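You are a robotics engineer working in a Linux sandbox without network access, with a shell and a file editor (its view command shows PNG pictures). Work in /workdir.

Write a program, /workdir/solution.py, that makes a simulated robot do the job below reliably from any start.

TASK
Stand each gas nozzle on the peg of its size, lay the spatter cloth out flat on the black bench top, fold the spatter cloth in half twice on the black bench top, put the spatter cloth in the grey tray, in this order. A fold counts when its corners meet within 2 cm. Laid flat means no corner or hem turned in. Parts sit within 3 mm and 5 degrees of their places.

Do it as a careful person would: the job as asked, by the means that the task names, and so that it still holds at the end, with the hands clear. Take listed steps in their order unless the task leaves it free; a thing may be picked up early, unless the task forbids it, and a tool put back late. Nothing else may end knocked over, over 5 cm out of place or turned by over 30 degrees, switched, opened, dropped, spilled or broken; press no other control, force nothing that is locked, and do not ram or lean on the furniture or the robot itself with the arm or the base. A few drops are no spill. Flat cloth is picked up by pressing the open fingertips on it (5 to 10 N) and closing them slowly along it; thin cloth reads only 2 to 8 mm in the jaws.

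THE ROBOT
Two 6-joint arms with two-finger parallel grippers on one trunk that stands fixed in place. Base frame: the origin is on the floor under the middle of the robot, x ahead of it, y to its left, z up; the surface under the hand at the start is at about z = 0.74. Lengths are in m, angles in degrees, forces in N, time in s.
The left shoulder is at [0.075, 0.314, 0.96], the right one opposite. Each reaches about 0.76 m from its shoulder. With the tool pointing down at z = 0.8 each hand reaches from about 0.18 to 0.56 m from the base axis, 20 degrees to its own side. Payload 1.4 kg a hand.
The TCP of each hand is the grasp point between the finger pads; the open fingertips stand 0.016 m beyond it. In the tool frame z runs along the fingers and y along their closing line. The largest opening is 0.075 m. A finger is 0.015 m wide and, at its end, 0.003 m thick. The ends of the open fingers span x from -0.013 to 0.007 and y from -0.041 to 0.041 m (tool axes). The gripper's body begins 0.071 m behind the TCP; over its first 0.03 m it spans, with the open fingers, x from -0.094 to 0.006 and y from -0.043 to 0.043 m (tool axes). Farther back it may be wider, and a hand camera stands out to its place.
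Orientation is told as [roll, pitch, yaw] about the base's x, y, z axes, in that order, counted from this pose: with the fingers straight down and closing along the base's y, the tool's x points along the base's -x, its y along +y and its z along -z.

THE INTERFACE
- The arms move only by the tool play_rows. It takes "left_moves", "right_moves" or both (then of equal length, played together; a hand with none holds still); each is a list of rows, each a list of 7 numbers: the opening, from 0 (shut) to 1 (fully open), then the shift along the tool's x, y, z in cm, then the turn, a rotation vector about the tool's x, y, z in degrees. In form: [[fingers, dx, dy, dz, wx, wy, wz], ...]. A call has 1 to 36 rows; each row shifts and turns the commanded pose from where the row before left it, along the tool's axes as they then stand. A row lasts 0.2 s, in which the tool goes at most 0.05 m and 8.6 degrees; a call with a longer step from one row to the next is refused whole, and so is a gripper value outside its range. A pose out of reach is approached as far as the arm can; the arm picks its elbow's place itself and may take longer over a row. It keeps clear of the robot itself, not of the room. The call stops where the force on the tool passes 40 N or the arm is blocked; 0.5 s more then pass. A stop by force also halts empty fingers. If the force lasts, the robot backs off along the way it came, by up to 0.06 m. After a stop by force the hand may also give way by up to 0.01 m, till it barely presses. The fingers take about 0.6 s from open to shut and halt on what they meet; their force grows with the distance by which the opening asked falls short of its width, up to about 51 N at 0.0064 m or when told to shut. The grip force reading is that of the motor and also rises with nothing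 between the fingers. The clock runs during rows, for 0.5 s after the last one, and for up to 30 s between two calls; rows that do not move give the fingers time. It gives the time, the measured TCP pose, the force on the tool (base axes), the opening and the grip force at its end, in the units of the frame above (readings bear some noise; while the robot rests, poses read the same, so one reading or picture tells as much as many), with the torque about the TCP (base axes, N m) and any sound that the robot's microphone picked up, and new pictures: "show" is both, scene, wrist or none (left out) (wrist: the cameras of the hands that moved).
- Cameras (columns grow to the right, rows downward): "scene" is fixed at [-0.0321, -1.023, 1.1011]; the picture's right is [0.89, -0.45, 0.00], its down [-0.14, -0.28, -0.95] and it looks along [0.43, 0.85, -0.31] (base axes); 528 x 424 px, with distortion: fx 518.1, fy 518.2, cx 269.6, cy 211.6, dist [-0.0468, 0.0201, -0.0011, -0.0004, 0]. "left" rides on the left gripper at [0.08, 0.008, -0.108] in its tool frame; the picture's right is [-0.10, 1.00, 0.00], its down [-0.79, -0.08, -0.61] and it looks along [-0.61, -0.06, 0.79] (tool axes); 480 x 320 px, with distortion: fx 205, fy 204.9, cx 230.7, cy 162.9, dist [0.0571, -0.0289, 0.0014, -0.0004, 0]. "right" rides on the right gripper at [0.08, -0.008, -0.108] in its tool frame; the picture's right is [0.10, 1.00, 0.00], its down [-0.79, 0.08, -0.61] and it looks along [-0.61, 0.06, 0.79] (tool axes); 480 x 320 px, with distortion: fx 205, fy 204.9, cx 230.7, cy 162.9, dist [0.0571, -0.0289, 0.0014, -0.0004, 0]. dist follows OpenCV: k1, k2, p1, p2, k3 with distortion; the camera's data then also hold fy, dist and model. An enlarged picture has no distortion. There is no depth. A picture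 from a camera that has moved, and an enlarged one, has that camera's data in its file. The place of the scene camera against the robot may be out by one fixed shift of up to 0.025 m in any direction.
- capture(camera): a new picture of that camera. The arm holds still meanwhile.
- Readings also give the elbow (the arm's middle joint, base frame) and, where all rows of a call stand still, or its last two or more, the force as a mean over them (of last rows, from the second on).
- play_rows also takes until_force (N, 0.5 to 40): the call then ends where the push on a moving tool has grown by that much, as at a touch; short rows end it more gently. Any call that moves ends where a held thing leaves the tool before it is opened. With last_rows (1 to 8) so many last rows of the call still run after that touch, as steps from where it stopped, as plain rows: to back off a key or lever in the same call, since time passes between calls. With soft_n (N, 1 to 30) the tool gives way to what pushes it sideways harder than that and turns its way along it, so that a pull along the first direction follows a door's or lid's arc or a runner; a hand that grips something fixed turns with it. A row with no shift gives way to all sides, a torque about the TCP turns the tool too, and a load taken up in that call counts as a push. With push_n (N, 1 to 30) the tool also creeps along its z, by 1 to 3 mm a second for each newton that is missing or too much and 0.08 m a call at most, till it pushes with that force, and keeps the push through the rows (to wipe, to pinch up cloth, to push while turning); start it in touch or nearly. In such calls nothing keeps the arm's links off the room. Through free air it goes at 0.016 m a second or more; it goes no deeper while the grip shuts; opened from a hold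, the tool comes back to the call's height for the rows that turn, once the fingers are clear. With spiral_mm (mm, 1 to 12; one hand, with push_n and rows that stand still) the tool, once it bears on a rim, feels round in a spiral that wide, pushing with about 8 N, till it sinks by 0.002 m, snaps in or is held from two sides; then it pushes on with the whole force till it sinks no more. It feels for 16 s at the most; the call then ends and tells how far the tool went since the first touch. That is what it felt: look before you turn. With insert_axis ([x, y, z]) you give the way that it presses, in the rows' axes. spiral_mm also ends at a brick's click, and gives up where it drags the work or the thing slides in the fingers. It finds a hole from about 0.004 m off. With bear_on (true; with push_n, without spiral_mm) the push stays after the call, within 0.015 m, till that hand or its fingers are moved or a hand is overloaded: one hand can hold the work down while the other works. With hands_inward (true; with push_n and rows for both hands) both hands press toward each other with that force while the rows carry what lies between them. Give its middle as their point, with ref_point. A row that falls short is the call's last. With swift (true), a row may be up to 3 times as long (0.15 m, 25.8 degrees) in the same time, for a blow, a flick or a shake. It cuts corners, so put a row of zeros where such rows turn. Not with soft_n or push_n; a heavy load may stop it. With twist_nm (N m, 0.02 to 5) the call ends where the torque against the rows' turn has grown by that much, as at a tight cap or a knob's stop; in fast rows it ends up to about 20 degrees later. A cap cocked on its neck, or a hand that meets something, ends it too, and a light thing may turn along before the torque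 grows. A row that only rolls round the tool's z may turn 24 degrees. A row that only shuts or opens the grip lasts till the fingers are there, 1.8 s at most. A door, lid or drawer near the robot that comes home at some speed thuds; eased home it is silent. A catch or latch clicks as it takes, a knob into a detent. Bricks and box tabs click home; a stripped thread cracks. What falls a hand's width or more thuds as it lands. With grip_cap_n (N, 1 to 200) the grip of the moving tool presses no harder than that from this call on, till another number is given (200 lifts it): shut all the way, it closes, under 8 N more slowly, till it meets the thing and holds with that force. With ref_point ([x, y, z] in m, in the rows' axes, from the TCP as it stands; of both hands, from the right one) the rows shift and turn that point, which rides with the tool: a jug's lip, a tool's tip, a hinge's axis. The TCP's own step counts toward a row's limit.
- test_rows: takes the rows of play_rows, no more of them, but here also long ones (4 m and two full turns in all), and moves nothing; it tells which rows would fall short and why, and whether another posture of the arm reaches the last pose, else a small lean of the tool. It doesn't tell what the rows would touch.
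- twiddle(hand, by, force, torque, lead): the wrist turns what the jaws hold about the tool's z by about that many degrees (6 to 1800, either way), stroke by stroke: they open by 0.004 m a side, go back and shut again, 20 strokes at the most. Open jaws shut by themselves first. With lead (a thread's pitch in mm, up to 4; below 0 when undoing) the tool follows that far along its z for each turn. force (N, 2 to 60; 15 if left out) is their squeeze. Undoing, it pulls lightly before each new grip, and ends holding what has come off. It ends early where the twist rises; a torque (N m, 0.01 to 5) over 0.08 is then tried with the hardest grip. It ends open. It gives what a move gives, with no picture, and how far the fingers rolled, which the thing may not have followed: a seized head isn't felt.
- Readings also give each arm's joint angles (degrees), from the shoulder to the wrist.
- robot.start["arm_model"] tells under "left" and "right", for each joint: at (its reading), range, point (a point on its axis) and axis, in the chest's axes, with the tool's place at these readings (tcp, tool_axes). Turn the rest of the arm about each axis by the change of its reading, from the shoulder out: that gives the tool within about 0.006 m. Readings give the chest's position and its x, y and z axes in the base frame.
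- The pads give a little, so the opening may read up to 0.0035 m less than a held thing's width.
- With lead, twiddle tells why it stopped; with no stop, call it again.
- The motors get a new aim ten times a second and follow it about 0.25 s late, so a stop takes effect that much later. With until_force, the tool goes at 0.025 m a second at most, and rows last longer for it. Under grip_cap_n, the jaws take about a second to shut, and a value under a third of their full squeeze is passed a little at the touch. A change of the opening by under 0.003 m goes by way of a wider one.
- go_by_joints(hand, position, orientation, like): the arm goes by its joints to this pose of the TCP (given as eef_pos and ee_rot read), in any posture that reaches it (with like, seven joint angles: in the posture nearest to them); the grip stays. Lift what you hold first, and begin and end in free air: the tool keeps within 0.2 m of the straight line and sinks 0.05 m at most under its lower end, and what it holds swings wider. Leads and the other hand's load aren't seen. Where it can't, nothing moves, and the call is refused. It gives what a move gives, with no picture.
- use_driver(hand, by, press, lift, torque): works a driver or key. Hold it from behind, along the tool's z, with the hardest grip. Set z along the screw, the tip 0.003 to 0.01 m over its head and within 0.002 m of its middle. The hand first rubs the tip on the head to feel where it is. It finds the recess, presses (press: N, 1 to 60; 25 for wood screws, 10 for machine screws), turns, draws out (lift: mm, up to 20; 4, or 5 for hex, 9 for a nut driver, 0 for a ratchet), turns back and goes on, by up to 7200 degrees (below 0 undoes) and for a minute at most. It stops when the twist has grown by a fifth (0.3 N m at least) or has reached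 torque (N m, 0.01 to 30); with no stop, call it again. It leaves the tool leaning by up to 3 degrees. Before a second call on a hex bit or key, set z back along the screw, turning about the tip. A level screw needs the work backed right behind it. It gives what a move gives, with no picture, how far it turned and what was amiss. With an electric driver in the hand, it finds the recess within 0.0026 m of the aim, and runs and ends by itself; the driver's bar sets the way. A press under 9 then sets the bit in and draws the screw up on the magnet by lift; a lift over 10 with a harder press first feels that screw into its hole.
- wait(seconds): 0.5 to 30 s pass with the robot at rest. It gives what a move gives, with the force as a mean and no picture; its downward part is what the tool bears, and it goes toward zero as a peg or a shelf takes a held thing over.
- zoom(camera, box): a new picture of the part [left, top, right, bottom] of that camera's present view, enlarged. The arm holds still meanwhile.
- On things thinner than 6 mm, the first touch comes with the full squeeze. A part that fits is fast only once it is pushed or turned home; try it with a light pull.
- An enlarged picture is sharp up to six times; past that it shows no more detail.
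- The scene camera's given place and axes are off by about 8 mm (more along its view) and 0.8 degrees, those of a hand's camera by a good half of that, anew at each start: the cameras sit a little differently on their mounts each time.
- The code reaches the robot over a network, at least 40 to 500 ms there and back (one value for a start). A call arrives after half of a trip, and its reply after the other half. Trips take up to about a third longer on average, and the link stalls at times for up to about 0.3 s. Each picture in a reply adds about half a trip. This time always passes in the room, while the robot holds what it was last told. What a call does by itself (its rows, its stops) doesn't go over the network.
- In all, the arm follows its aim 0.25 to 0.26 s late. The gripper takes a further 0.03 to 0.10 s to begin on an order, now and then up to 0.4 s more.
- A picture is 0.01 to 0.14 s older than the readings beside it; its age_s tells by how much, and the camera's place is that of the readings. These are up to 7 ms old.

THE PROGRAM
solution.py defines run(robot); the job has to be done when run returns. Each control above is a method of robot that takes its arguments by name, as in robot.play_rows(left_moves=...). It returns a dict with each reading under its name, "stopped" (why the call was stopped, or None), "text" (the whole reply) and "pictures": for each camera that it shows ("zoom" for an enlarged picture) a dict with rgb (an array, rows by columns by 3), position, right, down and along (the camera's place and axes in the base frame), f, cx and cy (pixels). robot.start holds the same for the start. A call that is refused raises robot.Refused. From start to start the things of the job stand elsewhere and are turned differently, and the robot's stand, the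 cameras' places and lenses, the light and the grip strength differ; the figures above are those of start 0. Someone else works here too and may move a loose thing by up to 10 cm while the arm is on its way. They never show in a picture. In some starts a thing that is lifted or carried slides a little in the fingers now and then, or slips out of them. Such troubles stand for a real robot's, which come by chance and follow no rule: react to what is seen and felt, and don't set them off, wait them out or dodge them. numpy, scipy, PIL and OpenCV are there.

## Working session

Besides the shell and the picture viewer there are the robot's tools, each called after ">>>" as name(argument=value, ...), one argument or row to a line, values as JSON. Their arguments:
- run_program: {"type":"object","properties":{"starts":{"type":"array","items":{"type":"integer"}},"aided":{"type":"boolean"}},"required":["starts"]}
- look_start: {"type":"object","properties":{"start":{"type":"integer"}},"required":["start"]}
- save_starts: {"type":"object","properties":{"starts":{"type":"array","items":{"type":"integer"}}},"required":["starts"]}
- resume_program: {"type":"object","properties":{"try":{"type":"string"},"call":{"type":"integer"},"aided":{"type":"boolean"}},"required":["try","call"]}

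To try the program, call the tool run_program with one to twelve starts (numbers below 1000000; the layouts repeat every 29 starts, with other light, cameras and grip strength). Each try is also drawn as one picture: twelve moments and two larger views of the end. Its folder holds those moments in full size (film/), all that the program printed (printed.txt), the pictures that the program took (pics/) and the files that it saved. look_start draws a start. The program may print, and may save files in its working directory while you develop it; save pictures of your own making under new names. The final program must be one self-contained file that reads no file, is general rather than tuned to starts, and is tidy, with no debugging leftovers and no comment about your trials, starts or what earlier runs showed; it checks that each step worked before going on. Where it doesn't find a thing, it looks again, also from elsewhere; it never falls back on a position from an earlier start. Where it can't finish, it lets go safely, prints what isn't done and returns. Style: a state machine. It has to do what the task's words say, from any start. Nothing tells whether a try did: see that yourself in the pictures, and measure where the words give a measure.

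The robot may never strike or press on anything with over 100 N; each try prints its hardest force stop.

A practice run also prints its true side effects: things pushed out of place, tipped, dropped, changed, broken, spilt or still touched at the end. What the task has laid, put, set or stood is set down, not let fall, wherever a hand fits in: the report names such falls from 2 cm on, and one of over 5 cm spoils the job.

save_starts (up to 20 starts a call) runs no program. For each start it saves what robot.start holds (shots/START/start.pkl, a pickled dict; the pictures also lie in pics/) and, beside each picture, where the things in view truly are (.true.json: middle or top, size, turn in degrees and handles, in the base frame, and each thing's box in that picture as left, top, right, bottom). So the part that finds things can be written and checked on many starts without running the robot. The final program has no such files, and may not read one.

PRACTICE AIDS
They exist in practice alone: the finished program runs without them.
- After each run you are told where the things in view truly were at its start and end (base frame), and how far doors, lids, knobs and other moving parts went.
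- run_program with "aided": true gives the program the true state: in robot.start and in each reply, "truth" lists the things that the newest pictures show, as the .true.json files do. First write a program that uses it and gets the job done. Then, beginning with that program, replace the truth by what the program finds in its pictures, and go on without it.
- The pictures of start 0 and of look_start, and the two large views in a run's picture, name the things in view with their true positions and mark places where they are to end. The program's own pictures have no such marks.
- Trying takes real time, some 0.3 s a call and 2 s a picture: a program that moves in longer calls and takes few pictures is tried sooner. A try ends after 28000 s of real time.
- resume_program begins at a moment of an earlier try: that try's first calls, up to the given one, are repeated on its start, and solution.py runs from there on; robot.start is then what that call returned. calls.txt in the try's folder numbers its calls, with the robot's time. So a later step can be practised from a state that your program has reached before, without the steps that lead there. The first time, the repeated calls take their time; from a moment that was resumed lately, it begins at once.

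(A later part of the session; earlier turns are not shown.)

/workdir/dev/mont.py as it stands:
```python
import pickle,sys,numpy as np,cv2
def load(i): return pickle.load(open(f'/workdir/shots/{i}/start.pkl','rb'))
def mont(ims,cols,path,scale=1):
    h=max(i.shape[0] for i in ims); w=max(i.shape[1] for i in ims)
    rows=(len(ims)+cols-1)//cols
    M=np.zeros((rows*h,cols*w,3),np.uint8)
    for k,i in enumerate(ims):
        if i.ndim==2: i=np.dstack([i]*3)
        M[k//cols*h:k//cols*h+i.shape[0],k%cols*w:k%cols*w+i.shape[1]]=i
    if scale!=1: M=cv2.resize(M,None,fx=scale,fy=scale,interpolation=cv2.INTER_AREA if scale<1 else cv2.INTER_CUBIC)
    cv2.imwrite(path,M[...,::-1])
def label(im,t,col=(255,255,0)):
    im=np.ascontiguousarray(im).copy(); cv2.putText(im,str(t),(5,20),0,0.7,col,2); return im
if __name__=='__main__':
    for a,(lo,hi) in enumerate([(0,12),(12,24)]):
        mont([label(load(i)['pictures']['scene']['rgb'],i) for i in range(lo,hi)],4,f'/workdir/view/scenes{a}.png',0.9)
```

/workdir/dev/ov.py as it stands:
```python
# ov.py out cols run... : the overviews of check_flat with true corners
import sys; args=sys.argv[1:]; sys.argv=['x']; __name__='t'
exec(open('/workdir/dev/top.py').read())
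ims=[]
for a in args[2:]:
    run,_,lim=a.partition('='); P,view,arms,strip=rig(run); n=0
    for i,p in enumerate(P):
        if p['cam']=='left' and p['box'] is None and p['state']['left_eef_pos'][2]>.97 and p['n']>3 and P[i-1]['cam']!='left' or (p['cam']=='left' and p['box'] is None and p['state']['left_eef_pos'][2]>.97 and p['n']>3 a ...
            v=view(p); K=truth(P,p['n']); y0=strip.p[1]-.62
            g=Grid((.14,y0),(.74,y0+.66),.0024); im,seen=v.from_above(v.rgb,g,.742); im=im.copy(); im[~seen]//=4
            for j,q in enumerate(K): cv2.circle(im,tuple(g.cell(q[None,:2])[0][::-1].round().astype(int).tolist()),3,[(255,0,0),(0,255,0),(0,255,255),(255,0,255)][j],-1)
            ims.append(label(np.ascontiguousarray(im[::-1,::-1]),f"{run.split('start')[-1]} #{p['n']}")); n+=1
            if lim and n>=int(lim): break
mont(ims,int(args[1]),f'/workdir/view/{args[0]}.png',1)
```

```bash
cd /workdir; cat src/25_cloth.py
```

```text
# ---------------------------------------------------------------- the bench and the tray

class Room:
    """A map of what stands in the way on the bench: pale things, the tray and the strip."""

    GRID = Grid((0.05, -0.85), (1.0, 0.95), 0.005)

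    def __init__(self, strip):
        self.strip, self.tray = strip, None
        self.pale, self.bare = np.zeros((2, *self.GRID.shape), bool)

    def add(self, view):
        lightness, plain = view.pale()
        lightness, seen = view.from_above(lightness, self.GRID, BENCH)
        plain = seen & (view.from_above(plain.astype(np.uint8), self.GRID, BENCH)[0] > 0)
        pale = (plain & (lightness > 0.5)).astype(np.uint8)
        things = np.zeros_like(pale)
        for contour in cv2.findContours(pale, cv2.RETR_EXTERNAL, cv2.CHAIN_APPROX_SIMPLE)[0]:
            if cv2.contourArea(contour) * self.GRID.step ** 2 > 0.003:
                cv2.fillConvexPoly(things, cv2.convexHull(contour), 1)
        self.pale |= things > 0
        self.bare |= plain & (things == 0) & (np.abs(lightness) < 0.3)

    def clearances(self, low_things=True):
        """A function that gives the distance of points from the things; negative inside."""
        taken = (self.pale & ~self.bare).astype(np.uint8)
        taken = cv2.morphologyEx(taken, cv2.MORPH_OPEN, np.ones((3, 3)))
        taken = cv2.morphologyEx(taken, cv2.MORPH_CLOSE, np.ones((15, 15)))
        boxes = [rectangle(self.strip.p, np.degrees(self.strip.pose[2]), *PLATE[:2])]
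        boxes += [self.tray.corners] if self.tray else []
        for box in boxes if low_things else []:
            cv2.fillConvexPoly(taken, self.GRID.cell(box)[:, ::-1].round().astype(np.int32), 1)
        distances = np.minimum(cv2.distanceTransform(1 - taken, cv2.DIST_L2, 5), 100)
        distances -= cv2.distanceTransform(taken, cv2.DIST_L2, 5)
        return lambda points: self.GRID.step * map_coordinates(
            distances, self.GRID.cell(points).T, order=1, mode='nearest')


class Tray:
    """The tray as a pale square; its way is the axis that points most to the right."""

    def __init__(self, view):
        lightness, plain = view.pale()
        votes = np.where(plain, np.clip(lightness * 4 - 0.8, -0.4, 1), 0)
        size, z = (TRAY_SIDE, TRAY_SIDE), BENCH + TRAY_HEIGHT
        grid = Grid(view.p[:2] - 0.6, view.p[:2] + 0.6, 0.008)
        _, place, yaw = best_box(view, votes, grid, z, size, range(-45, 45, 6))
        grid = Grid(place - 0.24, place + 0.24, 0.003)
        match, self.p, yaw = best_box(view, votes, grid, z, size, np.arange(-6, 7, 1.5) + yaw)
        self.yaw = wrapped(yaw, 90)
        self.way = -across(direction(self.yaw))
        self.corners = rectangle(self.p, self.yaw, *size)
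        self.found = match > 0.6


# ---------------------------------------------------------------- the cloth in the picture

def cloth_mask(view):
    orange = ((view.warmth > 0.14) & (view.redness > 0.28 * view.warmth)
              & (view.redness < 0.85 * view.warmth) & (view.hidden == 0))
    return cv2.morphologyEx(orange.astype(np.uint8), cv2.MORPH_OPEN, np.ones((3, 3)))


def cloth_patches(view, z):
    """The contours of all large pieces of cloth in the picture."""
    contours, _ = cv2.findContours(cloth_mask(view), cv2.RETR_EXTERNAL, cv2.CHAIN_APPROX_NONE)
    least = min(0.01 * view.hidden.size, (0.04 * view.f / (view.p[2] - z)) ** 2)
    return [contour[:, 0] for contour in contours if cv2.contourArea(contour) > least]


def cloth_edges(view, z=BENCH + 0.002):
    """Points of the cloth's outline that are really seen, on a level plane."""
    pixels = np.vstack(cloth_patches(view, z) + [np.zeros((0, 2), int)])
    margin = 2 * int(2 + view.f / 80) + 1
    blind = cv2.dilate(view.hidden, np.ones((margin, margin)))
    blind[:3] = blind[-3:] = blind[:, :3] = blind[:, -3:] = 1
    return view.on_plane(pixels[blind[pixels[:, 1], pixels[:, 0]] == 0], z)[:, :2]


def fitted_line(points, way):
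    """A point on the line through the points, and its direction as near as may be to the way."""
    line = cv2.fitLine(points.astype(np.float32), cv2.DIST_L1, 0, 1e-4, 1e-3).ravel().astype(float)
    return line[2:], line[:2] * np.sign(line[:2] @ way)


class Corner:
    """A corner of the cloth and the ways in which its two hems leave it."""

    def __init__(self, p, ways):
        self.p, self.ways = p, ways
        self.crossing, self.blunt = p, 0.0  # where its hems would meet, and how far off the cloth that is

    @property
    def angle(self):
        return float(np.degrees(np.arccos(np.clip(self.ways[0] @ self.ways[1], -1, 1))))

    def inside(self, first, second):
        """The place so far along the first hem and so far along the second."""
        return self.p + self.ways[0] * first + self.ways[1] * second

    def on_outline(self, edges, within=0.04, span=(0.006, 0.05)):
        """This corner as these outline points show it, or None."""
        near = edges[np.linalg.norm(edges - self.p, axis=1) < within + span[1]]
        if len(near) < 10:
            return None
        tip = near[np.argmin(near @ (self.ways[0] + self.ways[1]))]
        offsets = edges - tip
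        distances = np.linalg.norm(offsets, axis=1)
        lines = []
        for way, other in (self.ways, self.ways[::-1]):
            hem = edges[(distances > span[0]) & (distances < span[1])
                        & (offsets @ way > offsets @ other)]
            if len(hem) < 5 or np.ptp(hem @ way) < 0.012:
                return None
            lines.append(fitted_line(hem, way))
        corner = Corner(tip, [way for _, way in lines])
        if length(tip - self.p) > within or not 50 < corner.angle < 130:
            return None
        normals = np.array([across(way) for _, way in lines])
        corner.crossing = np.linalg.solve(normals, [across(way) @ point for point, way in lines])
        corner.blunt = float(np.linalg.norm(near - corner.crossing, axis=1).min())
        corner.p = corner.crossing if corner.blunt < 0.006 else tip
        return corner

    def on_cloth(self, view, within=0.05):
        """This corner where it lies on top of other cloth, found by its hems' shadows, or None."""
        grid = Grid(self.p - 0.12, self.p + 0.12, 0.001)
        inner = cv2.erode(cloth_mask(view), np.ones((9, 9))).astype(np.float32)
        light, seen = view.from_above(view.light, grid, BENCH + 0.004)
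        inner = view.from_above(inner, grid, BENCH + 0.004)[0] * seen
        around = (cv2.GaussianBlur(light * inner, (0, 0), 4)
                  / (cv2.GaussianBlur(inner, (0, 0), 4) + 1e-3))
        dark = (around - cv2.GaussianBlur(light, (0, 0), 0.8)) * (inner > 0.99)
        dark = np.clip(dark / np.sqrt((dark ** 2).sum() / (inner.sum() + 1) + 1e-12), -1.0, 1.0)
        steps = np.arange(-within, within, grid.step)
        places = self.p + np.stack(np.meshgrid(steps, steps), -1).reshape(-1, 2)
        scores, ways = [], []
        for way in self.ways:
            trials = [direction(heading(way) + off) for off in range(-18, 19, 2)]
            lines = np.array([map_coordinates(
                dark, grid.cell(places[:, None] + np.linspace(0.002, 0.06, 30)[:, None] * trial).T,
                order=1).mean(0) for trial in trials])
            scores.append(lines.max(0))
            ways.append(np.array(trials)[lines.argmax(0)])
        best = np.argmax(np.sqrt(np.maximum(scores, 0)).sum(0))
        if min(score[best] for score in scores) < 0.2:
            return None
        return Corner(places[best], [way[best] for way in ways])


def middle_and_yaw(corners):
    """Of the cloth with these corners; the yaw is that from its near side to its far side."""
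    places = np.array([corner.p for corner in corners])
    return places.mean(0), heading(places[2:].sum(0) - places[:2].sum(0))


def side_lengths(corners):
    """Of the near, right, far and left side."""
    return np.array([length(corners[k].p - corners[k - 3].p) for k in range(4)])


def flat_places(corners):
    """Where the corners would be if the cloth lay flat from its best side on."""
    places, options = np.array([corner.p for corner in corners]), []
    for k, depth in enumerate([SHORT, LONG] * 2):
        way = unit(places[k - 3] - places[k])
        middle = (places[k] + places[k - 3]) / 2 + across(way) * depth / 2
        options.append(rectangle(middle, heading(way) + 90 - 90 * k, SHORT, LONG))
    return min(options, key=lambda flat: np.minimum(np.linalg.norm(flat - places, axis=1), 0.03).sum())


class Outline:
    """The cloth's outline on the bench, from views of one camera."""

    GRID = Grid((0.05, -0.85), (0.95, 0.6), 0.002)

    def __init__(self, views, z=BENCH + 0.002):
        cloth, seen = np.zeros((2, *self.GRID.shape), bool)
        for view in views:
            mask = np.zeros_like(view.hidden)
            cv2.drawContours(mask, [patch[:, None] for patch in cloth_patches(view, z)], -1, 1, -1)
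            mask, shown = view.from_above(mask, self.GRID, z)
            cloth |= shown & (mask > 0)
            seen |= shown
        _, labels, boxes, _ = cv2.connectedComponentsWithStats(
            cv2.dilate(cloth.astype(np.uint8), np.ones((25, 25))))
        self.found = len(boxes) > 1
        if not self.found:
            return
        cloth &= labels == 1 + boxes[1:, 4].argmax()
        points = self.GRID.place(np.argwhere(cloth)).astype(np.float32)
        self.hull = cv2.convexHull(points)[:, 0].astype(float)
        self.area = cv2.contourArea(self.hull.astype(np.float32))
        edges = np.vstack([cloth_edges(view, z) for view in views])
        low, high = self.hull.min(0) - 0.01, self.hull.max(0) + 0.01
        self.edges = edges[((edges > low) & (edges < high)).all(1)]
        blind = cv2.dilate((~seen).astype(np.uint8), np.ones((7, 7)))
        self.whole = not blind[tuple(self.GRID.cell(self.polygon()).round().astype(int).T)].any()

    def polygon(self):
        return cv2.approxPolyDP(self.hull.astype(np.float32), 0.012, True)[:, 0].astype(float)

    def lengthways(self, yaw):
        """The heading of the outline's longer axis, as near as may be to this yaw."""
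        _, size, angle = cv2.minAreaRect(self.hull.astype(np.float32))
        return yaw + wrapped(angle + 90 * (size[1] > size[0]) - yaw, 180)

    def corners(self, yaw=0.0):
        """Near left, near right, far right and far left corner as seen along about this yaw."""
        middle, size, angle = cv2.minAreaRect(self.hull.astype(np.float32))
        quarters = round((yaw - angle) / 90)
        box = rectangle(middle, angle + 90 * quarters, *(size[::-1] if quarters % 2 else size))
        corners = []
        for k, (sideways, lengthways) in enumerate([(1, 3), (0, 2), (3, 1), (2, 0)]):
            guess = Corner(box[k], [unit(box[sideways] - box[k]), unit(box[lengthways] - box[k])])
            corner = guess.on_outline(self.edges, 0.07, (0.025, 0.09))
            if corner is None:
                gaps = np.linalg.norm(self.hull - guess.p, axis=1)
                guess.p, guess.blunt = self.hull[gaps.argmin()], float(gaps.min())
            corners.append(corner or guess)
        return corners

    def vertex_pairs(self, least, most):
        """Pairs of the outline's vertices so far apart, as corners of a hem that would join them."""
        polygon, middle = self.polygon(), self.hull.mean(0)
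        for first, second in itertools.combinations(polygon, 2):
            if least < length(second - first) < most:
                way = unit(second - first)
                inward = across(way) * np.sign(across(way) @ (middle - first))
                yield Corner(first, [way, inward]), Corner(second, [-way, inward])

    def whole_hems(self):
        """The long hems that lie out with both their corners, each with a measure of its flaws."""
        hems = []
        for guesses in self.vertex_pairs(LONG - 0.07, LONG + 0.04):
            ends = [guess.on_outline(self.edges, 0.03, (0.01, 0.07)) for guess in guesses]
            if None in ends or ((self.hull - guesses[0].p) @ guesses[0].ways[1]).min() < -0.04:
                continue
            skew = max(abs(wrapped(heading(way) - heading(guessed)))
                       for end, guess in zip(ends, guesses) for way, guessed in zip(end.ways, guess.ways))
            flaw = (max(0.0, LONG - length(ends[0].p - ends[1].p)) + skew / 1500
                    + max(end.blunt for end in ends))
            if skew < 30 and flaw < 0.08:
                hems.append((flaw, sorted(ends, key=lambda end: -end.p[1])))
        return hems

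    def turned_hem(self):
        """The best square corner, and where the other end of its long hem lies if turned in."""
        polygon, options = self.polygon(), []
        for k, vertex in enumerate(polygon):
            others = [other for other in np.roll(polygon, -k, axis=0) if length(other - vertex) > 0.05]
            ways = [unit(others[0] - vertex), unit(others[-1] - vertex)]
            for guess in (Corner(vertex, ways), Corner(vertex, ways[::-1])):
                corner = guess.on_outline(self.edges, 0.03, (0.01, 0.14))
                if corner is not None:
                    opposite = np.linalg.norm(self.hull - corner.inside(LONG, SHORT), axis=1).min()
                    options.append((abs(corner.angle - 90) / 200 + opposite, corner))
        if not options:
            return None
        free = min(options, key=lambda option: option[0])[1]
        inward = across(free.ways[0]) * np.sign(across(free.ways[0]) @ free.ways[1])
        along, deep = ((self.edges - free.p) @ way for way in (free.ways[0], inward))
        hem_end = along[np.abs(deep) < 0.01].max()
        crease = self.edges[(deep > 0.015) & (deep < 0.15) & (along > hem_end - 0.03)]
        if len(crease) < 5:
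            return None
        origin, way = fitted_line(crease, inward)
        ways = [mirrored(hem, np.zeros(2), way) for hem in (-free.ways[0], inward)]
        return free, Corner(mirrored(free.inside(LONG, 0), origin, way), ways)
```

```bash
cd /workdir; python dev/ov.py a 7 086_start13=7 086_start16=7 086_start17=5 086_start14=2 086_start26=7 086_start21=2 086_start6=5
```

```text
(no output)
```

View /workdir/view/a.png

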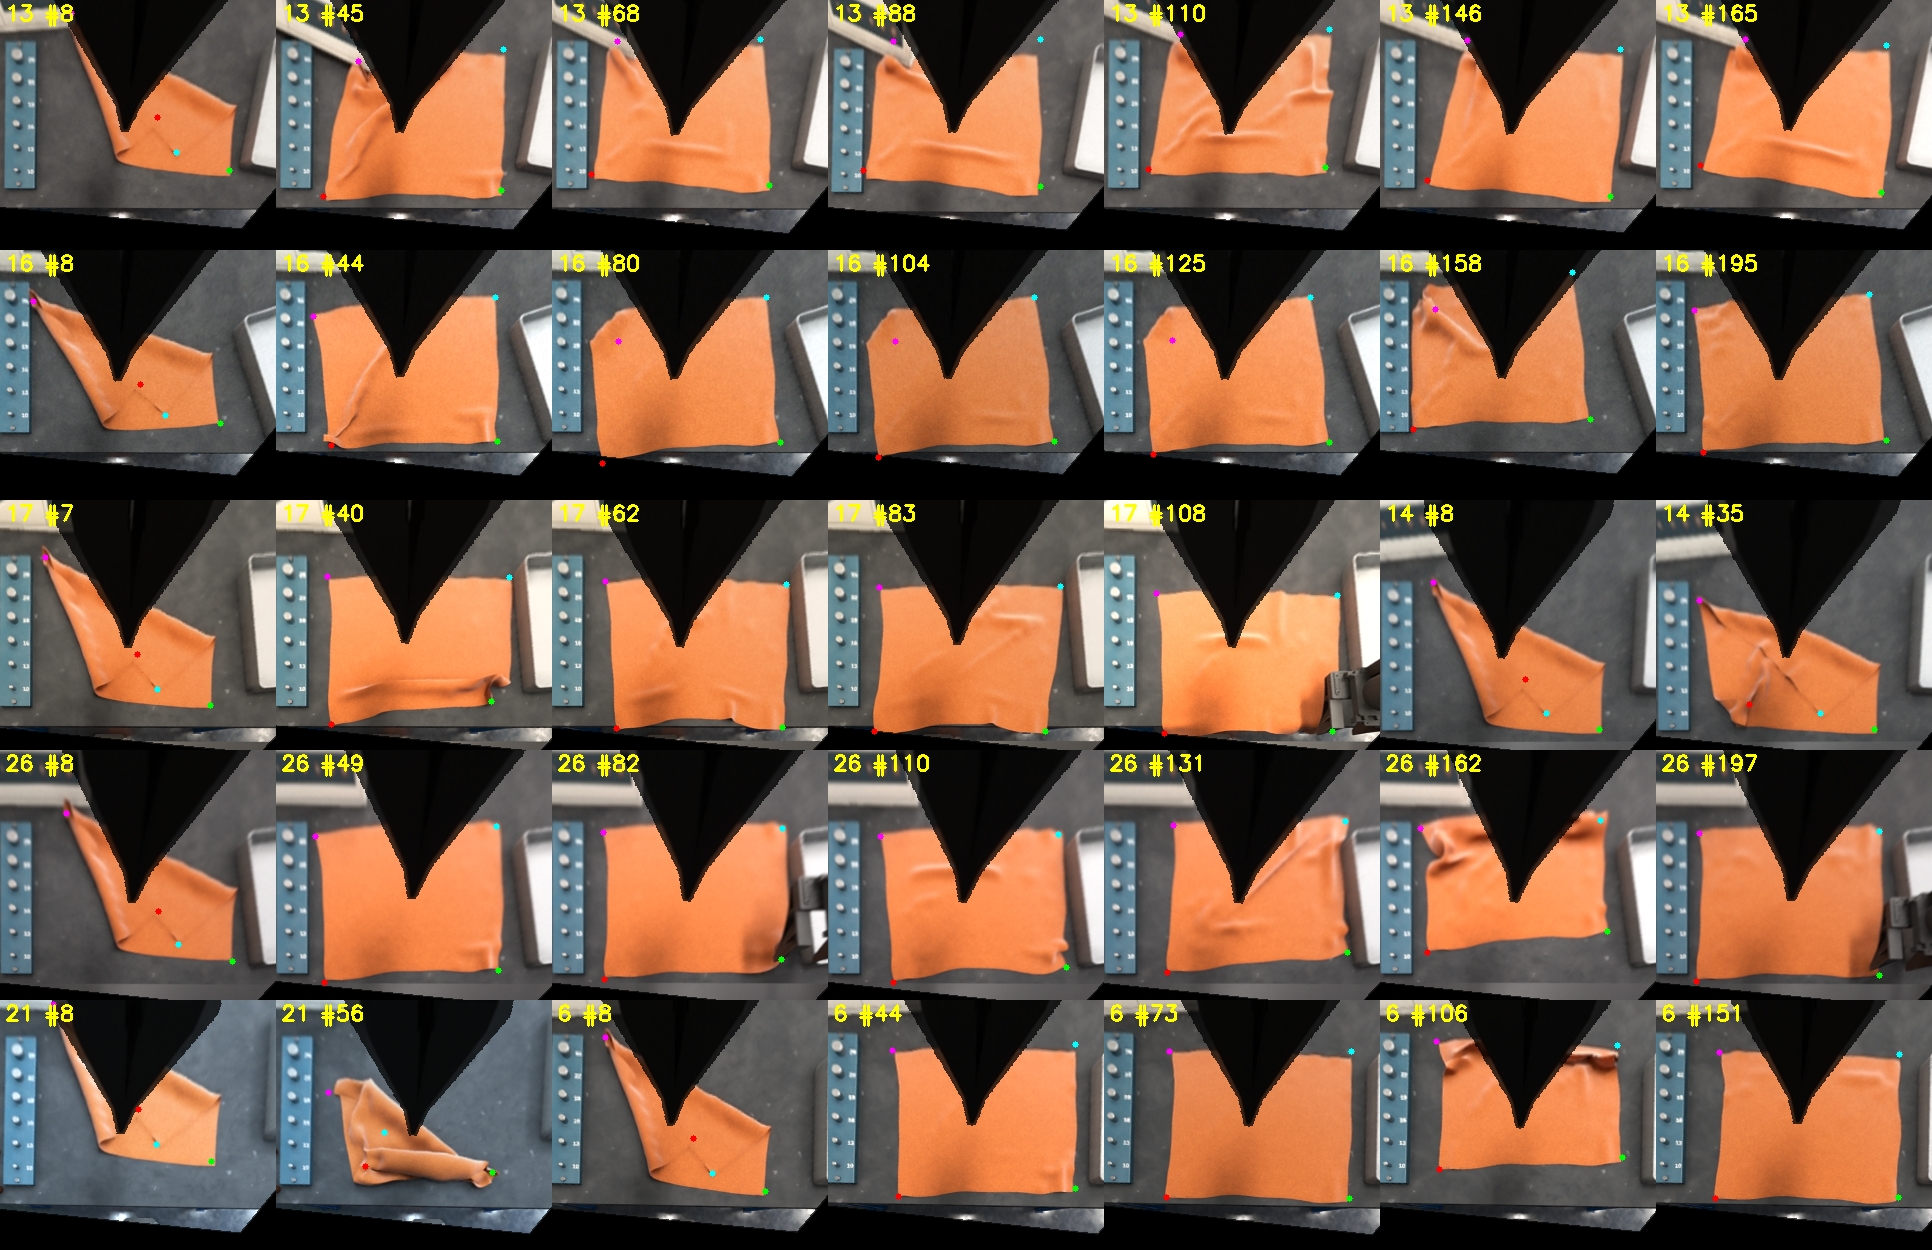

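```bash
cd /workdir; cat src/30_arm.py src/40_hands.py
```

```text
# ---------------------------------------------------------------- arms

class Chain:
    """The kinematics of one arm."""

    def __init__(self, model, chest):
        self.moving = [k for k, axis in enumerate(model['axis']) if length(axis) > 0.5]
        self.rest = np.radians(model['at'])[self.moving]
        self.low, self.high = np.radians(model['range'])[self.moving].T
        self.points = np.array(model['point'])[self.moving] + chest
        self.axes = np.array([unit(model['axis'][k]) for k in self.moving])
        self.tcp = np.array(model['tcp']) + chest
        self.tool = Rotation.from_matrix(np.array(model['tool_axes']).T).as_matrix()
        self.shoulder = self.points[0]

    def forward(self, joints):
        R, t, axes, points = np.eye(3), np.zeros(3), [], []
        for axis, point, angle in zip(self.axes, self.points, joints - self.rest):
            axes.append(R @ axis)
            points.append(R @ point + t)
            step = turn(axis * angle)
            R, t = R @ step, t + R @ (point - step @ point)
        p = R @ self.tcp + t
        return p, R @ self.tool, np.vstack([np.cross(axes, p - np.array(points)).T, np.array(axes).T])

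    def solve(self, p, R):
        """Joint angles for this pose and whether they reach it."""
        azimuth = heading(p - self.shoulder)
        swing = np.radians([azimuth, azimuth - heading(np.cross(R[:, 1], UP))])
        joints = np.radians([0.0, 30.0, 90.0, 50.0, 90.0, 0.0])
        joints[0] = swing[0] * self.axes[0, 2]
        joints[5] = swing[1] * self.axes[0, 2]
        previous = np.inf
        for count in range(25):
            now, axes, jacobian = self.forward(joints)
            error = np.r_[p - now, 0.2 * cv2.Rodrigues(R @ axes.T)[0].ravel()]
            if length(error) < 5e-4 or (count > 5 and length(error) > 0.97 * previous):
                break
            previous = length(error)
            jacobian[3:] *= 0.2
            step = np.linalg.solve(jacobian.T @ jacobian + 2e-5 * np.eye(6), jacobian.T @ error)
            joints = np.clip(joints + step * min(1.0, 0.5 / np.abs(step).max()), self.low, self.high)
        return joints, length(error) < 5e-4


def tips_at(place, height, R):
    """The TCP pose that puts the fingertips this high over a place on the bench."""
    return at(place, BENCH + height) - R[:, 2] * TIP, R


def clear_of_stand(eye, place):
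    """Whether the robot's stand leaves the view of this place on the bench free."""
    share = (STAND[1] - BENCH) / max(eye[2] - BENCH, 0.01)
    return place[0] + (eye[0] - place[0]) * share > STAND[0]


def least_tilt(place, yaw):
    """With the fingertips on the bench near the robot's stand, the camera clears it only tilted back."""
    behind = 0.105 * direction(yaw)[0] + 0.03 * abs(direction(yaw)[1])
    return -5 if place[0] - behind < STAND[0] + 0.005 else 0


def rolling_axis(R):
    """The level axis about which a turn raises one fingertip against the other."""
    return unit(np.cross(R[:, 1], UP))


def row_count(shift, swing, step):
    return int(max(1, np.ceil(length(shift) / step), np.ceil(np.degrees(length(swing)) / 7.5)))


class Arm:
    """One arm with its camera. Poses are the true ones, as far as they are known."""

    SIGMA = np.r_[[0.02] * 6, [0.004] * 3, [0.025] * 3, [0.001] * 3, [0.012] * 3]
    STIFFNESS = np.array([80.0, 80.0, 80.0, 10.0, 10.0, 10.0])  # of the joints, N m per radian

    def __init__(self, link, name):
        start = link.robot.start
        self.link, self.name = link, name
        self.side = 1 if name == 'left' else -1
        self.chain = Chain(link.model[name], np.array(start['chest position']))
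        self.grip = min(1.0, self.width / FULL_OPENING)
        self.offsets = np.zeros(len(self.SIGMA))  # of the joints, in base axes, in tool axes
        self.shift = np.zeros(3)  # of the fingers against the camera
        self.roll = 0.0  # at which both fingertips last bore alike
        p, R = self.reading()
        self.lens = View(link.picture(name))
        self.mount_p, self.mount_R = R.T @ (self.lens.p - p), R.T @ self.lens.R

    def value(self, key):
        return self.link.reading[f'{self.name}_{key}']

    @property
    def width(self):
        return self.value('gripper_width')

    def reading(self):
        return np.array(self.value('eef_pos')), from_angles(*self.value('ee_rot'))

    def joints(self):
        return np.radians(self.value('joint angles'))[self.chain.moving]

    def error_basis(self, joints):
        _, R, jacobian = self.chain.forward(joints)
        return np.hstack([jacobian, np.eye(6), np.kron(np.eye(2), R)])

    def pose(self):
        p, R = self.reading()
        error = self.error_basis(self.joints()) @ self.offsets
        return p + error[:3], turn(error[3:]) @ R

    def as_read(self, p, R):
        error = self.error_basis(self.chain.solve(p, R)[0]) @ self.offsets
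        return p - error[:3], turn(-error[3:]) @ R

    def reaches(self, p, R):
        """Whether the pose lies in reach with some room to every limit."""
        chain = self.chain
        joints, solved = chain.solve(np.asarray(p, float), R)
        if solved:
            joints, solved = chain.solve(*self.as_read(p, R))
        room = np.minimum(joints - chain.low, chain.high - joints).min()
        return solved and room > np.radians(4) and joints[2] > np.radians(36)

    def tips(self):
        p, R = self.pose()
        return p + R[:, 2] * TIP

    def camera(self):
        p, R = self.pose()
        return p + R @ (self.mount_p - self.shift)

    def bodies(self):
        """Convex pieces that cover the gripper and its camera."""
        p, R = self.pose()
        wrist = np.array(list(itertools.product((-0.1, 0.11), (-0.06, 0.06), (-0.06, -0.2))))
        return [body @ R.T + p for body in gripper_bodies(self.width) + [wrist]]

    def yielding(self, force):
        """The change of the command that makes the tool press down where it stands."""
        jacobian = self.chain.forward(self.joints())[2]
        return -force * (jacobian / self.STIFFNESS) @ jacobian[2]

    def tip_moment(self):
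        """The torque that tells which fingertip bears more."""
        R = self.pose()[1]
        moment = np.array(self.value('moment')) - np.cross(R[:, 2] * TIP, self.value('ft_force'))
        return float(moment @ rolling_axis(R))

    def rows(self, path, step=0.04, counts=None):
        """Rows through the poses (p, R, grip) of a path; counts fixes the rows of each leg."""
        rows, (p, R) = [], self.reading()
        for leg, (goal_p, goal_R, grip) in enumerate(path):
            goal_p, goal_R = self.as_read(np.asarray(goal_p, float), goal_R)
            swing = turn_vector(R.T @ goal_R)
            number = counts[leg] if counts else row_count(goal_p - p, swing, step)
            for k in range(number):
                shift = (R @ turn(swing * k / number)).T @ (goal_p - p) * 100 / number
                rows.append([grip, *shift, *np.degrees(swing / number)])
            p, R = goal_p, goal_R
        return rows

    def play(self, rows, **options):
        return self.link.play({self: rows}, **options)

    def move(self, p, R=None, grip=None, step=0.04, within=0.012, tries=3):
        """Goes straight to a pose, and on until it is there; tells whether it got there."""
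        R = self.pose()[1] if R is None else R
        grip = self.grip if grip is None else grip
        for _ in range(tries):
            self.play(self.rows([(p, R, grip)], step))
            now_p, now_R = self.pose()
            if length(now_p - p) < within and length(turn_vector(now_R.T @ R)) < 0.02 + 3 * within:
                return True
        return False

    def travel(self, p, R, grip=None, height=0.87):
        """Goes to a pose in free air, by way of a safe height."""
        grip = self.grip if grip is None else grip
        now_p, now_R = self.pose()
        path = []
        if now_p[2] < height - 0.015:
            path.append((at(now_p, height), now_R, self.grip))
        if now_p[0] < 0.27 and abs(now_p[1]) < 0.3 and length((p - now_p)[:2]) > 0.1:
            path.append(([0.29, now_p[1], max(height, now_p[2])], now_R, self.grip))
        start_yaw, end_yaw = (heading(np.cross(axes[:, 1], UP)) for axes in (now_R, R))
        if abs(start_yaw - end_yaw) > 120:
            middle = at((now_p + p) / 2, max(height, (now_p[2] + p[2]) / 2))
            path.append((middle, pointing((start_yaw + end_yaw) / 2, 10), grip))
        if p[2] < height - 0.015:
            path.append((at(p, height), R, grip))
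        self.play(self.rows(path + [(p, R, grip)], 0.045))
        return length(self.pose()[0] - p) < 0.012 or self.move(p, R, grip, tries=2)

    def set_grip(self, opening, **options):
        return self.play([[opening / FULL_OPENING, 0, 0, 0, 0, 0, 0]], **options)

    def park(self):
        place = at(self.chain.shoulder + [0.17, 0.18 * self.side, 0], 0.96)
        if length(self.pose()[0] - place) > 0.03:
            self.travel(place, pointing(25 * self.side), 1.0, height=0.9)

    def leaning(self, p, R, lean):
        """The axes R leant away from the shoulder, which lengthens the reach."""
        outward = unit(at(p - self.chain.shoulder, 0))
        return turn(np.cross(outward, UP) * np.radians(lean)) @ R

    def eased(self, p, R):
        """The pose leant about its fingertips as little as the reach asks."""
        tips = p + R[:, 2] * TIP
        for lean in range(0, 61, 3):
            axes = self.leaning(tips, R, lean)
            if self.reaches(tips - axes[:, 2] * TIP, axes):
                return tips - axes[:, 2] * TIP, axes
        return p, R

    def viewpoint(self, target, distance, yaw, lowest=0.86):
        """A pose in reach from which the camera sees the target above the fingers."""
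        sight = self.mount_p + self.mount_R @ unit([0.0, -0.42, 1.0]) * distance
        options = [(lean, off) for lean in (0, 8, 16, 24, 32, 40, 48, -10)
                   for off in (0, 15, -15, 30, -30, 50, -50)]
        for lean, off in sorted(options, key=lambda o: abs(o[0]) + 0.6 * abs(o[1])):
            R = self.leaning(target, pointing(yaw + off), lean)
            p = target - R @ sight
            p = at(p, max(p[2], lowest))
            if self.reaches(p, R):
                return p, R
        return None

    def vantage(self, places, farthest):
        """The pose, no farther ahead than this, that shows these places best past the shut fingers."""
        lens = copy.copy(self.lens)
        lens.p, lens.R, lens.hidden = self.mount_p - self.shift, self.mount_R, np.zeros_like(lens.hidden)
        for body in gripper_bodies(0.0):
            lens.hide(body)
        free = cv2.distanceTransform(np.pad(1 - lens.hidden[1:-1, 1:-1], 1), cv2.DIST_L2, 5)
        points, options = np.c_[places, np.full(len(places), BENCH)], []
        for yaw, lean in itertools.product(range(-90, 91, 15), (0, 10, 20)):
            R = self.leaning(points.mean(0), pointing(yaw), lean)
            for x, y in itertools.product(np.arange(0.22, farthest, 0.04), np.arange(-0.16, 0.17, 0.04)):
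                p = np.array([x, places[:, 1].mean() + y, 0.99])
                eye = p + R @ lens.p
                room = map_coordinates(free, lens.pixels((points - p) @ R)[:, ::-1].T, order=0)
                room = np.minimum(room, 15) * clear_of_stand(eye, points.T)
                options.append((room.min() + room.mean() - 40 * np.linalg.norm(points - eye, axis=1).max(), p, R))
        for _, p, R in sorted(options, key=lambda option: -option[0]):
            if self.reaches(p, R):
                return p, R
        raise Trouble(f'the {self.name} hand finds no place to look from')

    def look_at(self, target, distance, yaw):
        pose = self.viewpoint(target, distance, yaw)
        if pose is None:
            return None
        self.travel(*pose, grip=1.0)
        return self.look()

    def tilted(self, place, yaw):
        """The least tilted axes with a level closing line for work at a place on the bench."""
        for tilt in range(least_tilt(place, yaw), 81, 4):
            R = pointing(yaw, tilt)
            if all(self.reaches(*tips_at(place, height, R)) for height in (0.0, 0.08)):
                return R
        raise Trouble(f'the {self.name} hand does not reach the cloth')

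    def stretched(self, place, height, R):
        """The pose with the fingertips over the place, leant as far as the reach asks."""
        for lean in range(0, 81, 4):
            pose = tips_at(place, height, self.leaning(at(place, 0), R, lean))
            if self.reaches(*pose):
                return pose
        raise Trouble(f'the {self.name} hand does not reach far enough')

    def reach_out(self, p, yaw, grip=1.0):
        self.travel(*self.stretched(p, p[2] - BENCH - TIP, pointing(yaw)), grip=grip)

    def look_from(self, p, yaw, grip=1.0):
        self.reach_out(p, yaw, grip)
        return self.look()

    def look(self, around=None, margin=0.0):
        """A picture, enlarged to the given points if there are any."""
        box = None
        if around is not None:
            lens = copy.copy(self.lens)
            lens.p, lens.R = self.camera(), self.pose()[1] @ self.mount_R
            pixels = np.clip(lens.pixels(around), 0, lens.size)
            pad = 2 * margin * lens.f / max(0.08, lens.local(around)[:, 2].mean())
            size = lens.size * np.clip(((np.ptp(pixels, axis=0) + pad) / lens.size).max(), 0.2, 0.9)
            corner = np.clip((pixels.min(0) + pixels.max(0) - size) / 2, 0, lens.size - size)
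            box = [int(value) for value in (*corner, *(corner + size))]
        view = View(self.link.picture(self.name, box))
        view.read_R = view.R @ self.mount_R.T
        view.read_p = view.p - view.read_R @ self.mount_p
        view.arm, view.basis, view.opening = self, self.error_basis(self.joints()), self.width
        return self.placed(view)

    def placed(self, view):
        """The view with its camera where it is now believed to have been."""
        error = view.basis @ self.offsets
        view.tool_p, view.tool_R = view.read_p + error[:3], turn(error[3:]) @ view.read_R
        view.p = view.tool_p + view.tool_R @ (self.mount_p - self.shift)
        view.R = view.tool_R @ self.mount_R
        view.hidden = np.zeros_like(view.hidden)
        for body in gripper_bodies(view.opening):
            view.hide(body @ view.tool_R.T + view.tool_p)
        return view

    def find_fingers(self, views):
        """Measures how the camera sits on its mount from views with the fingers open."""
        light = np.mean([view.light for view in views], axis=0)
        shift, share = finger_shift(views[0], light, self.mount_R.T, -self.mount_R.T @ self.mount_p,
                                    views[0].opening)
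        if share > 0.6:
            self.shift = shift
        return share > 0.6


class Link:
    """The calls to the robot and its latest readings."""

    def __init__(self, robot):
        self.robot, self.reading = robot, robot.start
        self.model = robot.start['arm_model']

    def picture(self, camera, box=None):
        if box is None:
            return self.robot.capture(camera=camera)['pictures'][camera]
        return self.robot.zoom(camera=camera, box=box)['pictures']['zoom']

    def play(self, moves, **options):
        """Plays the rows of one or both arms; tells why they were stopped, if they were."""
        for first in range(0, len(next(iter(moves.values()))), 36):
            part = {arm: [[float(value) for value in row] for row in rows[first:first + 36]]
                    for arm, rows in moves.items()}
            self.reading = self.robot.play_rows(
                **{f'{arm.name}_moves': rows for arm, rows in part.items()}, **options)
            for arm, rows in part.items():
                arm.grip = rows[-1][0]
            if self.reading['stopped']:
                return self.reading['stopped']
        return None

    def wait(self, seconds):
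        self.reading = self.robot.wait(seconds=seconds)


class Calibration:
    """Estimates the strip's place and both arms' offsets from all views of the strip."""

    LOOSENESS = np.diag(np.r_[[0.0012] * 3, [0.004] * 3] ** 2)

    def __init__(self, arms, strip):
        self.arms, self.first, self.strip = arms, strip, strip
        self.equations = []

    def add(self, view, fit):
        self.add_all([(view, fit)])

    def add_all(self, sightings):
        """Takes in fits of the strip to views that their arms have just placed."""
        self.equations += [self.equation(view, fit) for view, fit in sightings]
        sigma = np.r_[Arm.SIGMA, Arm.SIGMA, 0.05, 0.05, 0.2]
        matrix = np.diag(sigma ** -2) + sum(a.T @ w @ a for a, w, _ in self.equations)
        state = np.linalg.solve(matrix, sum(a.T @ w @ b for a, w, b in self.equations))
        for arm, offsets in zip(self.arms, state[:-3].reshape(2, -1)):
            arm.offsets = offsets
        self.strip = Strip(*(self.first.pose + state[-3:]))

    def equation(self, view, fit):
        arm, count = view.arm, len(Arm.SIGMA)
        to_tool = lever(view.tool_p - view.p)
        from_tool = np.linalg.inv(to_tool)
        information = from_tool.T @ fit.information @ from_tool
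        information = np.linalg.solve(np.eye(6) + information @ self.LOOSENESS, information)
        sliding = lever(view.tool_p - self.strip.p)[:, [0, 1, 5]]
        row = np.zeros((6, 2 * count + 3))
        row[:, count * self.arms.index(arm):][:, :count] = view.basis
        row[:, -3:] = -sliding
        seen = (to_tool @ fit.x + view.basis @ arm.offsets
                - sliding @ (self.strip.pose - self.first.pose))
        return row, information, seen


# ---------------------------------------------------------------- handling cloth

STILL = [0.0] * 6


class Hands:
    """One or two arms that move in step."""

    def __init__(self, *arms):
        self.arms, self.link = arms, arms[0].link

    def follow(self, legs, grip, step=0.03, **options):
        """Goes through legs of one pose for each arm."""
        counts, last = [], [arm.pose() for arm in self.arms]
        legs = [[arm.eased(np.asarray(p, float), R) for arm, (p, R) in zip(self.arms, leg)] for leg in legs]
        for leg in legs:
            counts.append(max(row_count(np.subtract(p, p0), turn_vector(R0.T @ R), step)
                              for (p0, R0), (p, R) in zip(last, leg)))
            last = leg
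        return self.link.play({arm: arm.rows([(*leg[k], grip) for leg in legs], counts=counts)
                               for k, arm in enumerate(self.arms)}, **options)

    def go(self, legs, grip, step=0.03):
        """Like follow, but makes sure that the hands get there."""
        for _ in range(3):
            stopped = self.follow(legs, grip, step)
            if stopped:
                raise Trouble(f'a move was stopped: {stopped}')
            gaps = [length(arm.pose()[0] - p) for arm, (p, _) in zip(self.arms, legs[-1])]
            if max(gaps) < 0.025:
                return
            legs = legs[-1:]
        raise Trouble('the hands do not get to their places')

    def hover(self, goals, height, opening):
        """Brings the fingertips over (place, axes), by way of a safe height."""
        ends = [tips_at(place, height, R) for place, R in goals]
        poses, legs = [arm.pose() for arm in self.arms], []
        if max(length((p - end)[:2]) for (p, _), (end, _) in zip(poses, ends)) > 0.06:
            legs.append([(at(p, max(p[2], 0.86)), R) for p, R in poses])
            legs.append([([max(end[0], 0.3), end[1] + 0.02 * arm.side, 0.87], R)
                         for arm, (end, R) in zip(self.arms, ends)])
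        self.go(legs + [ends], opening / FULL_OPENING, 0.045)

    def nudge(self, changes, grip, count):
        """Rows that shift and turn each arm's command by a small change (base axes)."""
        moves = {}
        for arm, change in zip(self.arms, changes):
            R = arm.reading()[1]
            moves[arm] = [[grip, *(R.T @ change[:3] * 100 / count),
                           *np.degrees(R.T @ change[3:] / count)]] * count
        return moves

    def play(self, *parts):
        return self.link.play({arm: sum((part[arm] for part in parts), []) for arm in self.arms})

    def grips(self, values):
        return {arm: [[value, *STILL] for value in values] for arm in self.arms}

    def press(self, goals, opening, force, top):
        """Sets the open fingertips down at (place, axes) so that both bear alike."""
        grip = opening / FULL_OPENING
        slopes = [R[2, 1] for _, R in goals]
        goals = [(place, turn(rolling_axis(R) * arm.roll) @ R)
                 for arm, (place, R) in zip(self.arms, goals)]
        for height, step in ((0.04, 0.03), (0.012, 0.015), (0.012, 0.015)):
            self.follow([[tips_at(place, top + height, R) for place, R in goals]], grip, step)
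        gaps = [np.r_[tips_at(place, top, R)[0] - arm.pose()[0], turn_vector(R @ arm.pose()[1].T)]
                for arm, (place, R) in zip(self.arms, goals)]
        presses = [arm.yielding(force) for arm in self.arms]
        self.play(self.nudge(gaps, grip, 4), self.nudge(presses, grip, 6), self.grips([grip] * 2))
        rolls = [0.0] * len(self.arms)
        for _ in range(7):
            changes = []
            for k, arm in enumerate(self.arms):
                lack, lean = force - arm.value('ft_force')[2], arm.tip_moment()
                uneven = abs(lean) > 0.25 * force * opening and lack < force / 2
                if uneven and rolls[k] is not None:
                    turned = rolls[k] * lean < 0
                    roll = -rolls[k] / 2 if turned else rolls[k] or np.sign(lean) * 0.011
                    rolls[k] = roll if abs(roll) > 0.004 else None
                else:
                    roll = 0.0
                changes.append(arm.yielding(np.clip(lack, -6, 6) * (abs(lack) > 2))
                               + np.r_[0, 0, 0, rolling_axis(arm.pose()[1]) * roll])
            if not np.any(changes):
                break
            self.play(self.nudge(changes, grip, 2), self.grips([grip]))
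        for arm, slope in zip(self.arms, slopes):
            arm.roll = float(np.clip(arm.pose()[1][2, 1] - slope, -0.035, 0.035))
        return presses

    def closing(self, arm, count, draw, rise):
        """Rows that shut the jaws; with a draw, that fingertip stands still and higher by the rise."""
        R, width = arm.reading()[1], arm.width
        widths = np.linspace(width, 0, count + 1)
        rolls = np.diff(np.minimum(rise / np.maximum(widths, 0.001), 0.18)) * np.sign(R[:2, 1] @ draw)
        rows = []
        for grip, roll in zip(widths[1:] / FULL_OPENING, rolls):
            swing = rolling_axis(R) * roll
            shift = at(draw, 0) * width / 2 / count - np.cross(swing, R[:, 2] * TIP)
            rows.append([min(grip, 1.0), *(R.T @ shift * 100), *np.degrees(R.T @ swing)])
            R = turn(swing) @ R
        return rows

    def pinch(self, goals, opening, force=8.0, top=0.002, draws=None, rise=0.0):
        """Presses the open fingertips on the cloth and shuts them slowly along it."""
        presses = self.press(goals, opening, force, top)
        draws = draws or [np.zeros(2)] * len(self.arms)
        for _ in range(3):
            count = int(max(arm.width for arm in self.arms) / 0.0045) + 1
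            closing = {arm: self.closing(arm, count, draw, rise) for arm, draw in zip(self.arms, draws)}
            if not self.play(closing, self.grips([0.0] * 2)):
                break
            again = self.nudge(presses, 0.0, 4)
            self.play({arm: [[arm.width / FULL_OPENING, *row[1:]] for row in rows]
                       for arm, rows in again.items()})
        self.play(self.nudge([-press for press in presses], 0.0, 3))

    def let_go(self, opening=0.04, rise=0.08):
        grip = opening / FULL_OPENING
        self.play(self.grips([grip * share for share in (0.25, 0.5, 0.75, 1, 1)]))
        self.rise(rise, grip)

    def rise(self, height, grip):
        self.follow([[(p + UP * height, R) for p, R in (arm.pose() for arm in self.arms)]], grip, 0.02)

    def set_down(self, goals, top, force):
        """Brings the shut fingertips down on the cloth at (place, axes) to bear with this force."""
        for _ in range(2):
            self.follow([[tips_at(place, top + 0.012, R) for place, R in goals]], 0.0, 0.015)
        changes = [np.r_[0, 0, BENCH + top - arm.tips()[2], 0, 0, 0] + arm.yielding(force)
                   for arm in self.arms]
        self.play(self.nudge(changes, 0.0, 5), self.grips([0.0] * 2))

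    def lift_off(self, force, height=0.09):
        self.play(self.nudge([np.r_[0, 0, 0.006, 0, 0, 0] - arm.yielding(force)
                              for arm in self.arms], 0.0, 3))
        self.rise(height, 0.0)

    def slide(self, legs, top, force=4.0):
        """Presses the shut fingertips on the cloth and takes it through legs of (place, axes)."""
        self.hover(legs[0], 0.06, 0.0)
        self.set_down(legs[0], top, force)
        for leg in legs[1:]:
            lacks = [np.clip(force - arm.value('ft_force')[2], -4, 3) for arm in self.arms]
            goals = [tips_at(place, arm.tips()[2] - BENCH, R) for arm, (place, R) in zip(self.arms, leg)]
            extra = [arm.yielding(0.7 * lack) for arm, lack in zip(self.arms, lacks)]
            self.follow([[(p + more[:3], turn(more[3:]) @ R)
                          for (p, R), more in zip(goals, extra)]], 0.0, 0.012)
        self.lift_off(force)
```

```bash
cd /workdir; sed -n 1,60p runs/086_start21/calls.txt | cut -c1-150; grep -n "pinch\|corners\|FREE" runs/086_start21/log.txt | head -20; cat dev/pk.py
```

```text
1 0.2 s capture
2 0.5 s capture
3 2.1 s play_rows
4 5.2 s play_rows
5 5.4 s capture
6 8.1 s play_rows
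7 10.4 s play_rows
8 10.6 s capture
9 12.1 s play_rows
10 12.3 s capture
11 12.7 s capture
12 15.3 s play_rows
13 17.8 s play_rows
14 18.0 s zoom
15 20.2 s play_rows
16 21.3 s play_rows
17 22.2 s play_rows
18 25.3 s play_rows
19 26.6 s play_rows
20 34.7 s play_rows
21 36.1 s play_rows
22 36.3 s capture
23 38.2 s play_rows
24 38.5 s capture
25 40.7 s play_rows
26 42.4 s play_rows
27 42.6 s zoom
28 44.1 s play_rows
29 45.2 s play_rows
30 46.0 s play_rows
31 49.1 s play_rows
32 50.5 s play_rows
33 51.8 s play_rows
34 53.1 s play_rows
35 57.0 s play_rows
36 58.4 s play_rows
37 60.5 s play_rows
38 61.8 s play_rows
39 62.7 s play_rows
40 62.9 s zoom
41 64.2 s play_rows
42 65.6 s play_rows
43 66.5 s play_rows
44 69.6 s play_rows
45 73.4 s play_rows
46 74.7 s play_rows
47 76.4 s play_rows
48 78.1 s play_rows
49 81.9 s play_rows
50 86.9 s play_rows
51 88.5 s play_rows
52 95.2 s play_rows
53 96.7 s play_rows
54 99.8 s play_rows
55 101.5 s play_rows
56 101.8 s capture
57 102.1 s capture
58 105.3 s play_rows
59 106.2 s play_rows
60 107.2 s play_rows
13:   corners [[477, 116, 744], [351, -58, 741], [393, 73, 742], [729, 320, 752]]
24:#21 pinch [('l', 2.7)]
41:#36 pinch [('r', 0.0)]
53:#46 pinch [('r', 2.3)]
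67:   corners [[338, 235, 764], [324, -69, 756], [420, 189, 742], [517, 323, 745]]
80:#68 FREE Traceback (most recent call last):
92:    flap = self.take({arm: flap}, pinch)[arm]
95:    corners[arm] = self.find_corner(arm, corners[arm], pinch)
106:   corners [[338, 235, 764], [324, -69, 756], [420, 189, 742], [517, 323, 745]]
108:#72 FREE NoneType: None
#!/usr/bin/env python3
# pk.py out cols scale run:idx,idx,... (indices into log.pkl pictures, negative ok; 'all' or a:b)
import sys,pickle,cv2,glob
sys.path.insert(0,'/workdir/dev')
from mont import mont,label
out,cols,sc=sys.argv[1],int(sys.argv[2]),float(sys.argv[3]); ims=[]
for a in sys.argv[4:]:
    run,sel=a.split('=')
    P=pickle.load(open(f'/workdir/runs/{run}/log.pkl','rb'))
    if ':' in sel: lo,hi=sel.split(':'); S=P[int(lo or 0):int(hi) if hi else None]
    elif sel[0]=='#': S=[p for p in P if p['n'] in map(int,sel[1:].split(','))]
    else: S=[P[int(i)] for i in sel.split(',')]
    for p in S:
        im=p['rgb']
        if im.shape[0]!=320: im=cv2.resize(im,(int(im.shape[1]*320/im.shape[0]),320),interpolation=cv2.INTER_AREA)
        ims.append(label(im.copy(),f"{run.split('start')[-1]} #{p['n']} {p['cam'][0]}"))
mont(ims,cols,f'/workdir/view/{out}.png',sc)
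```

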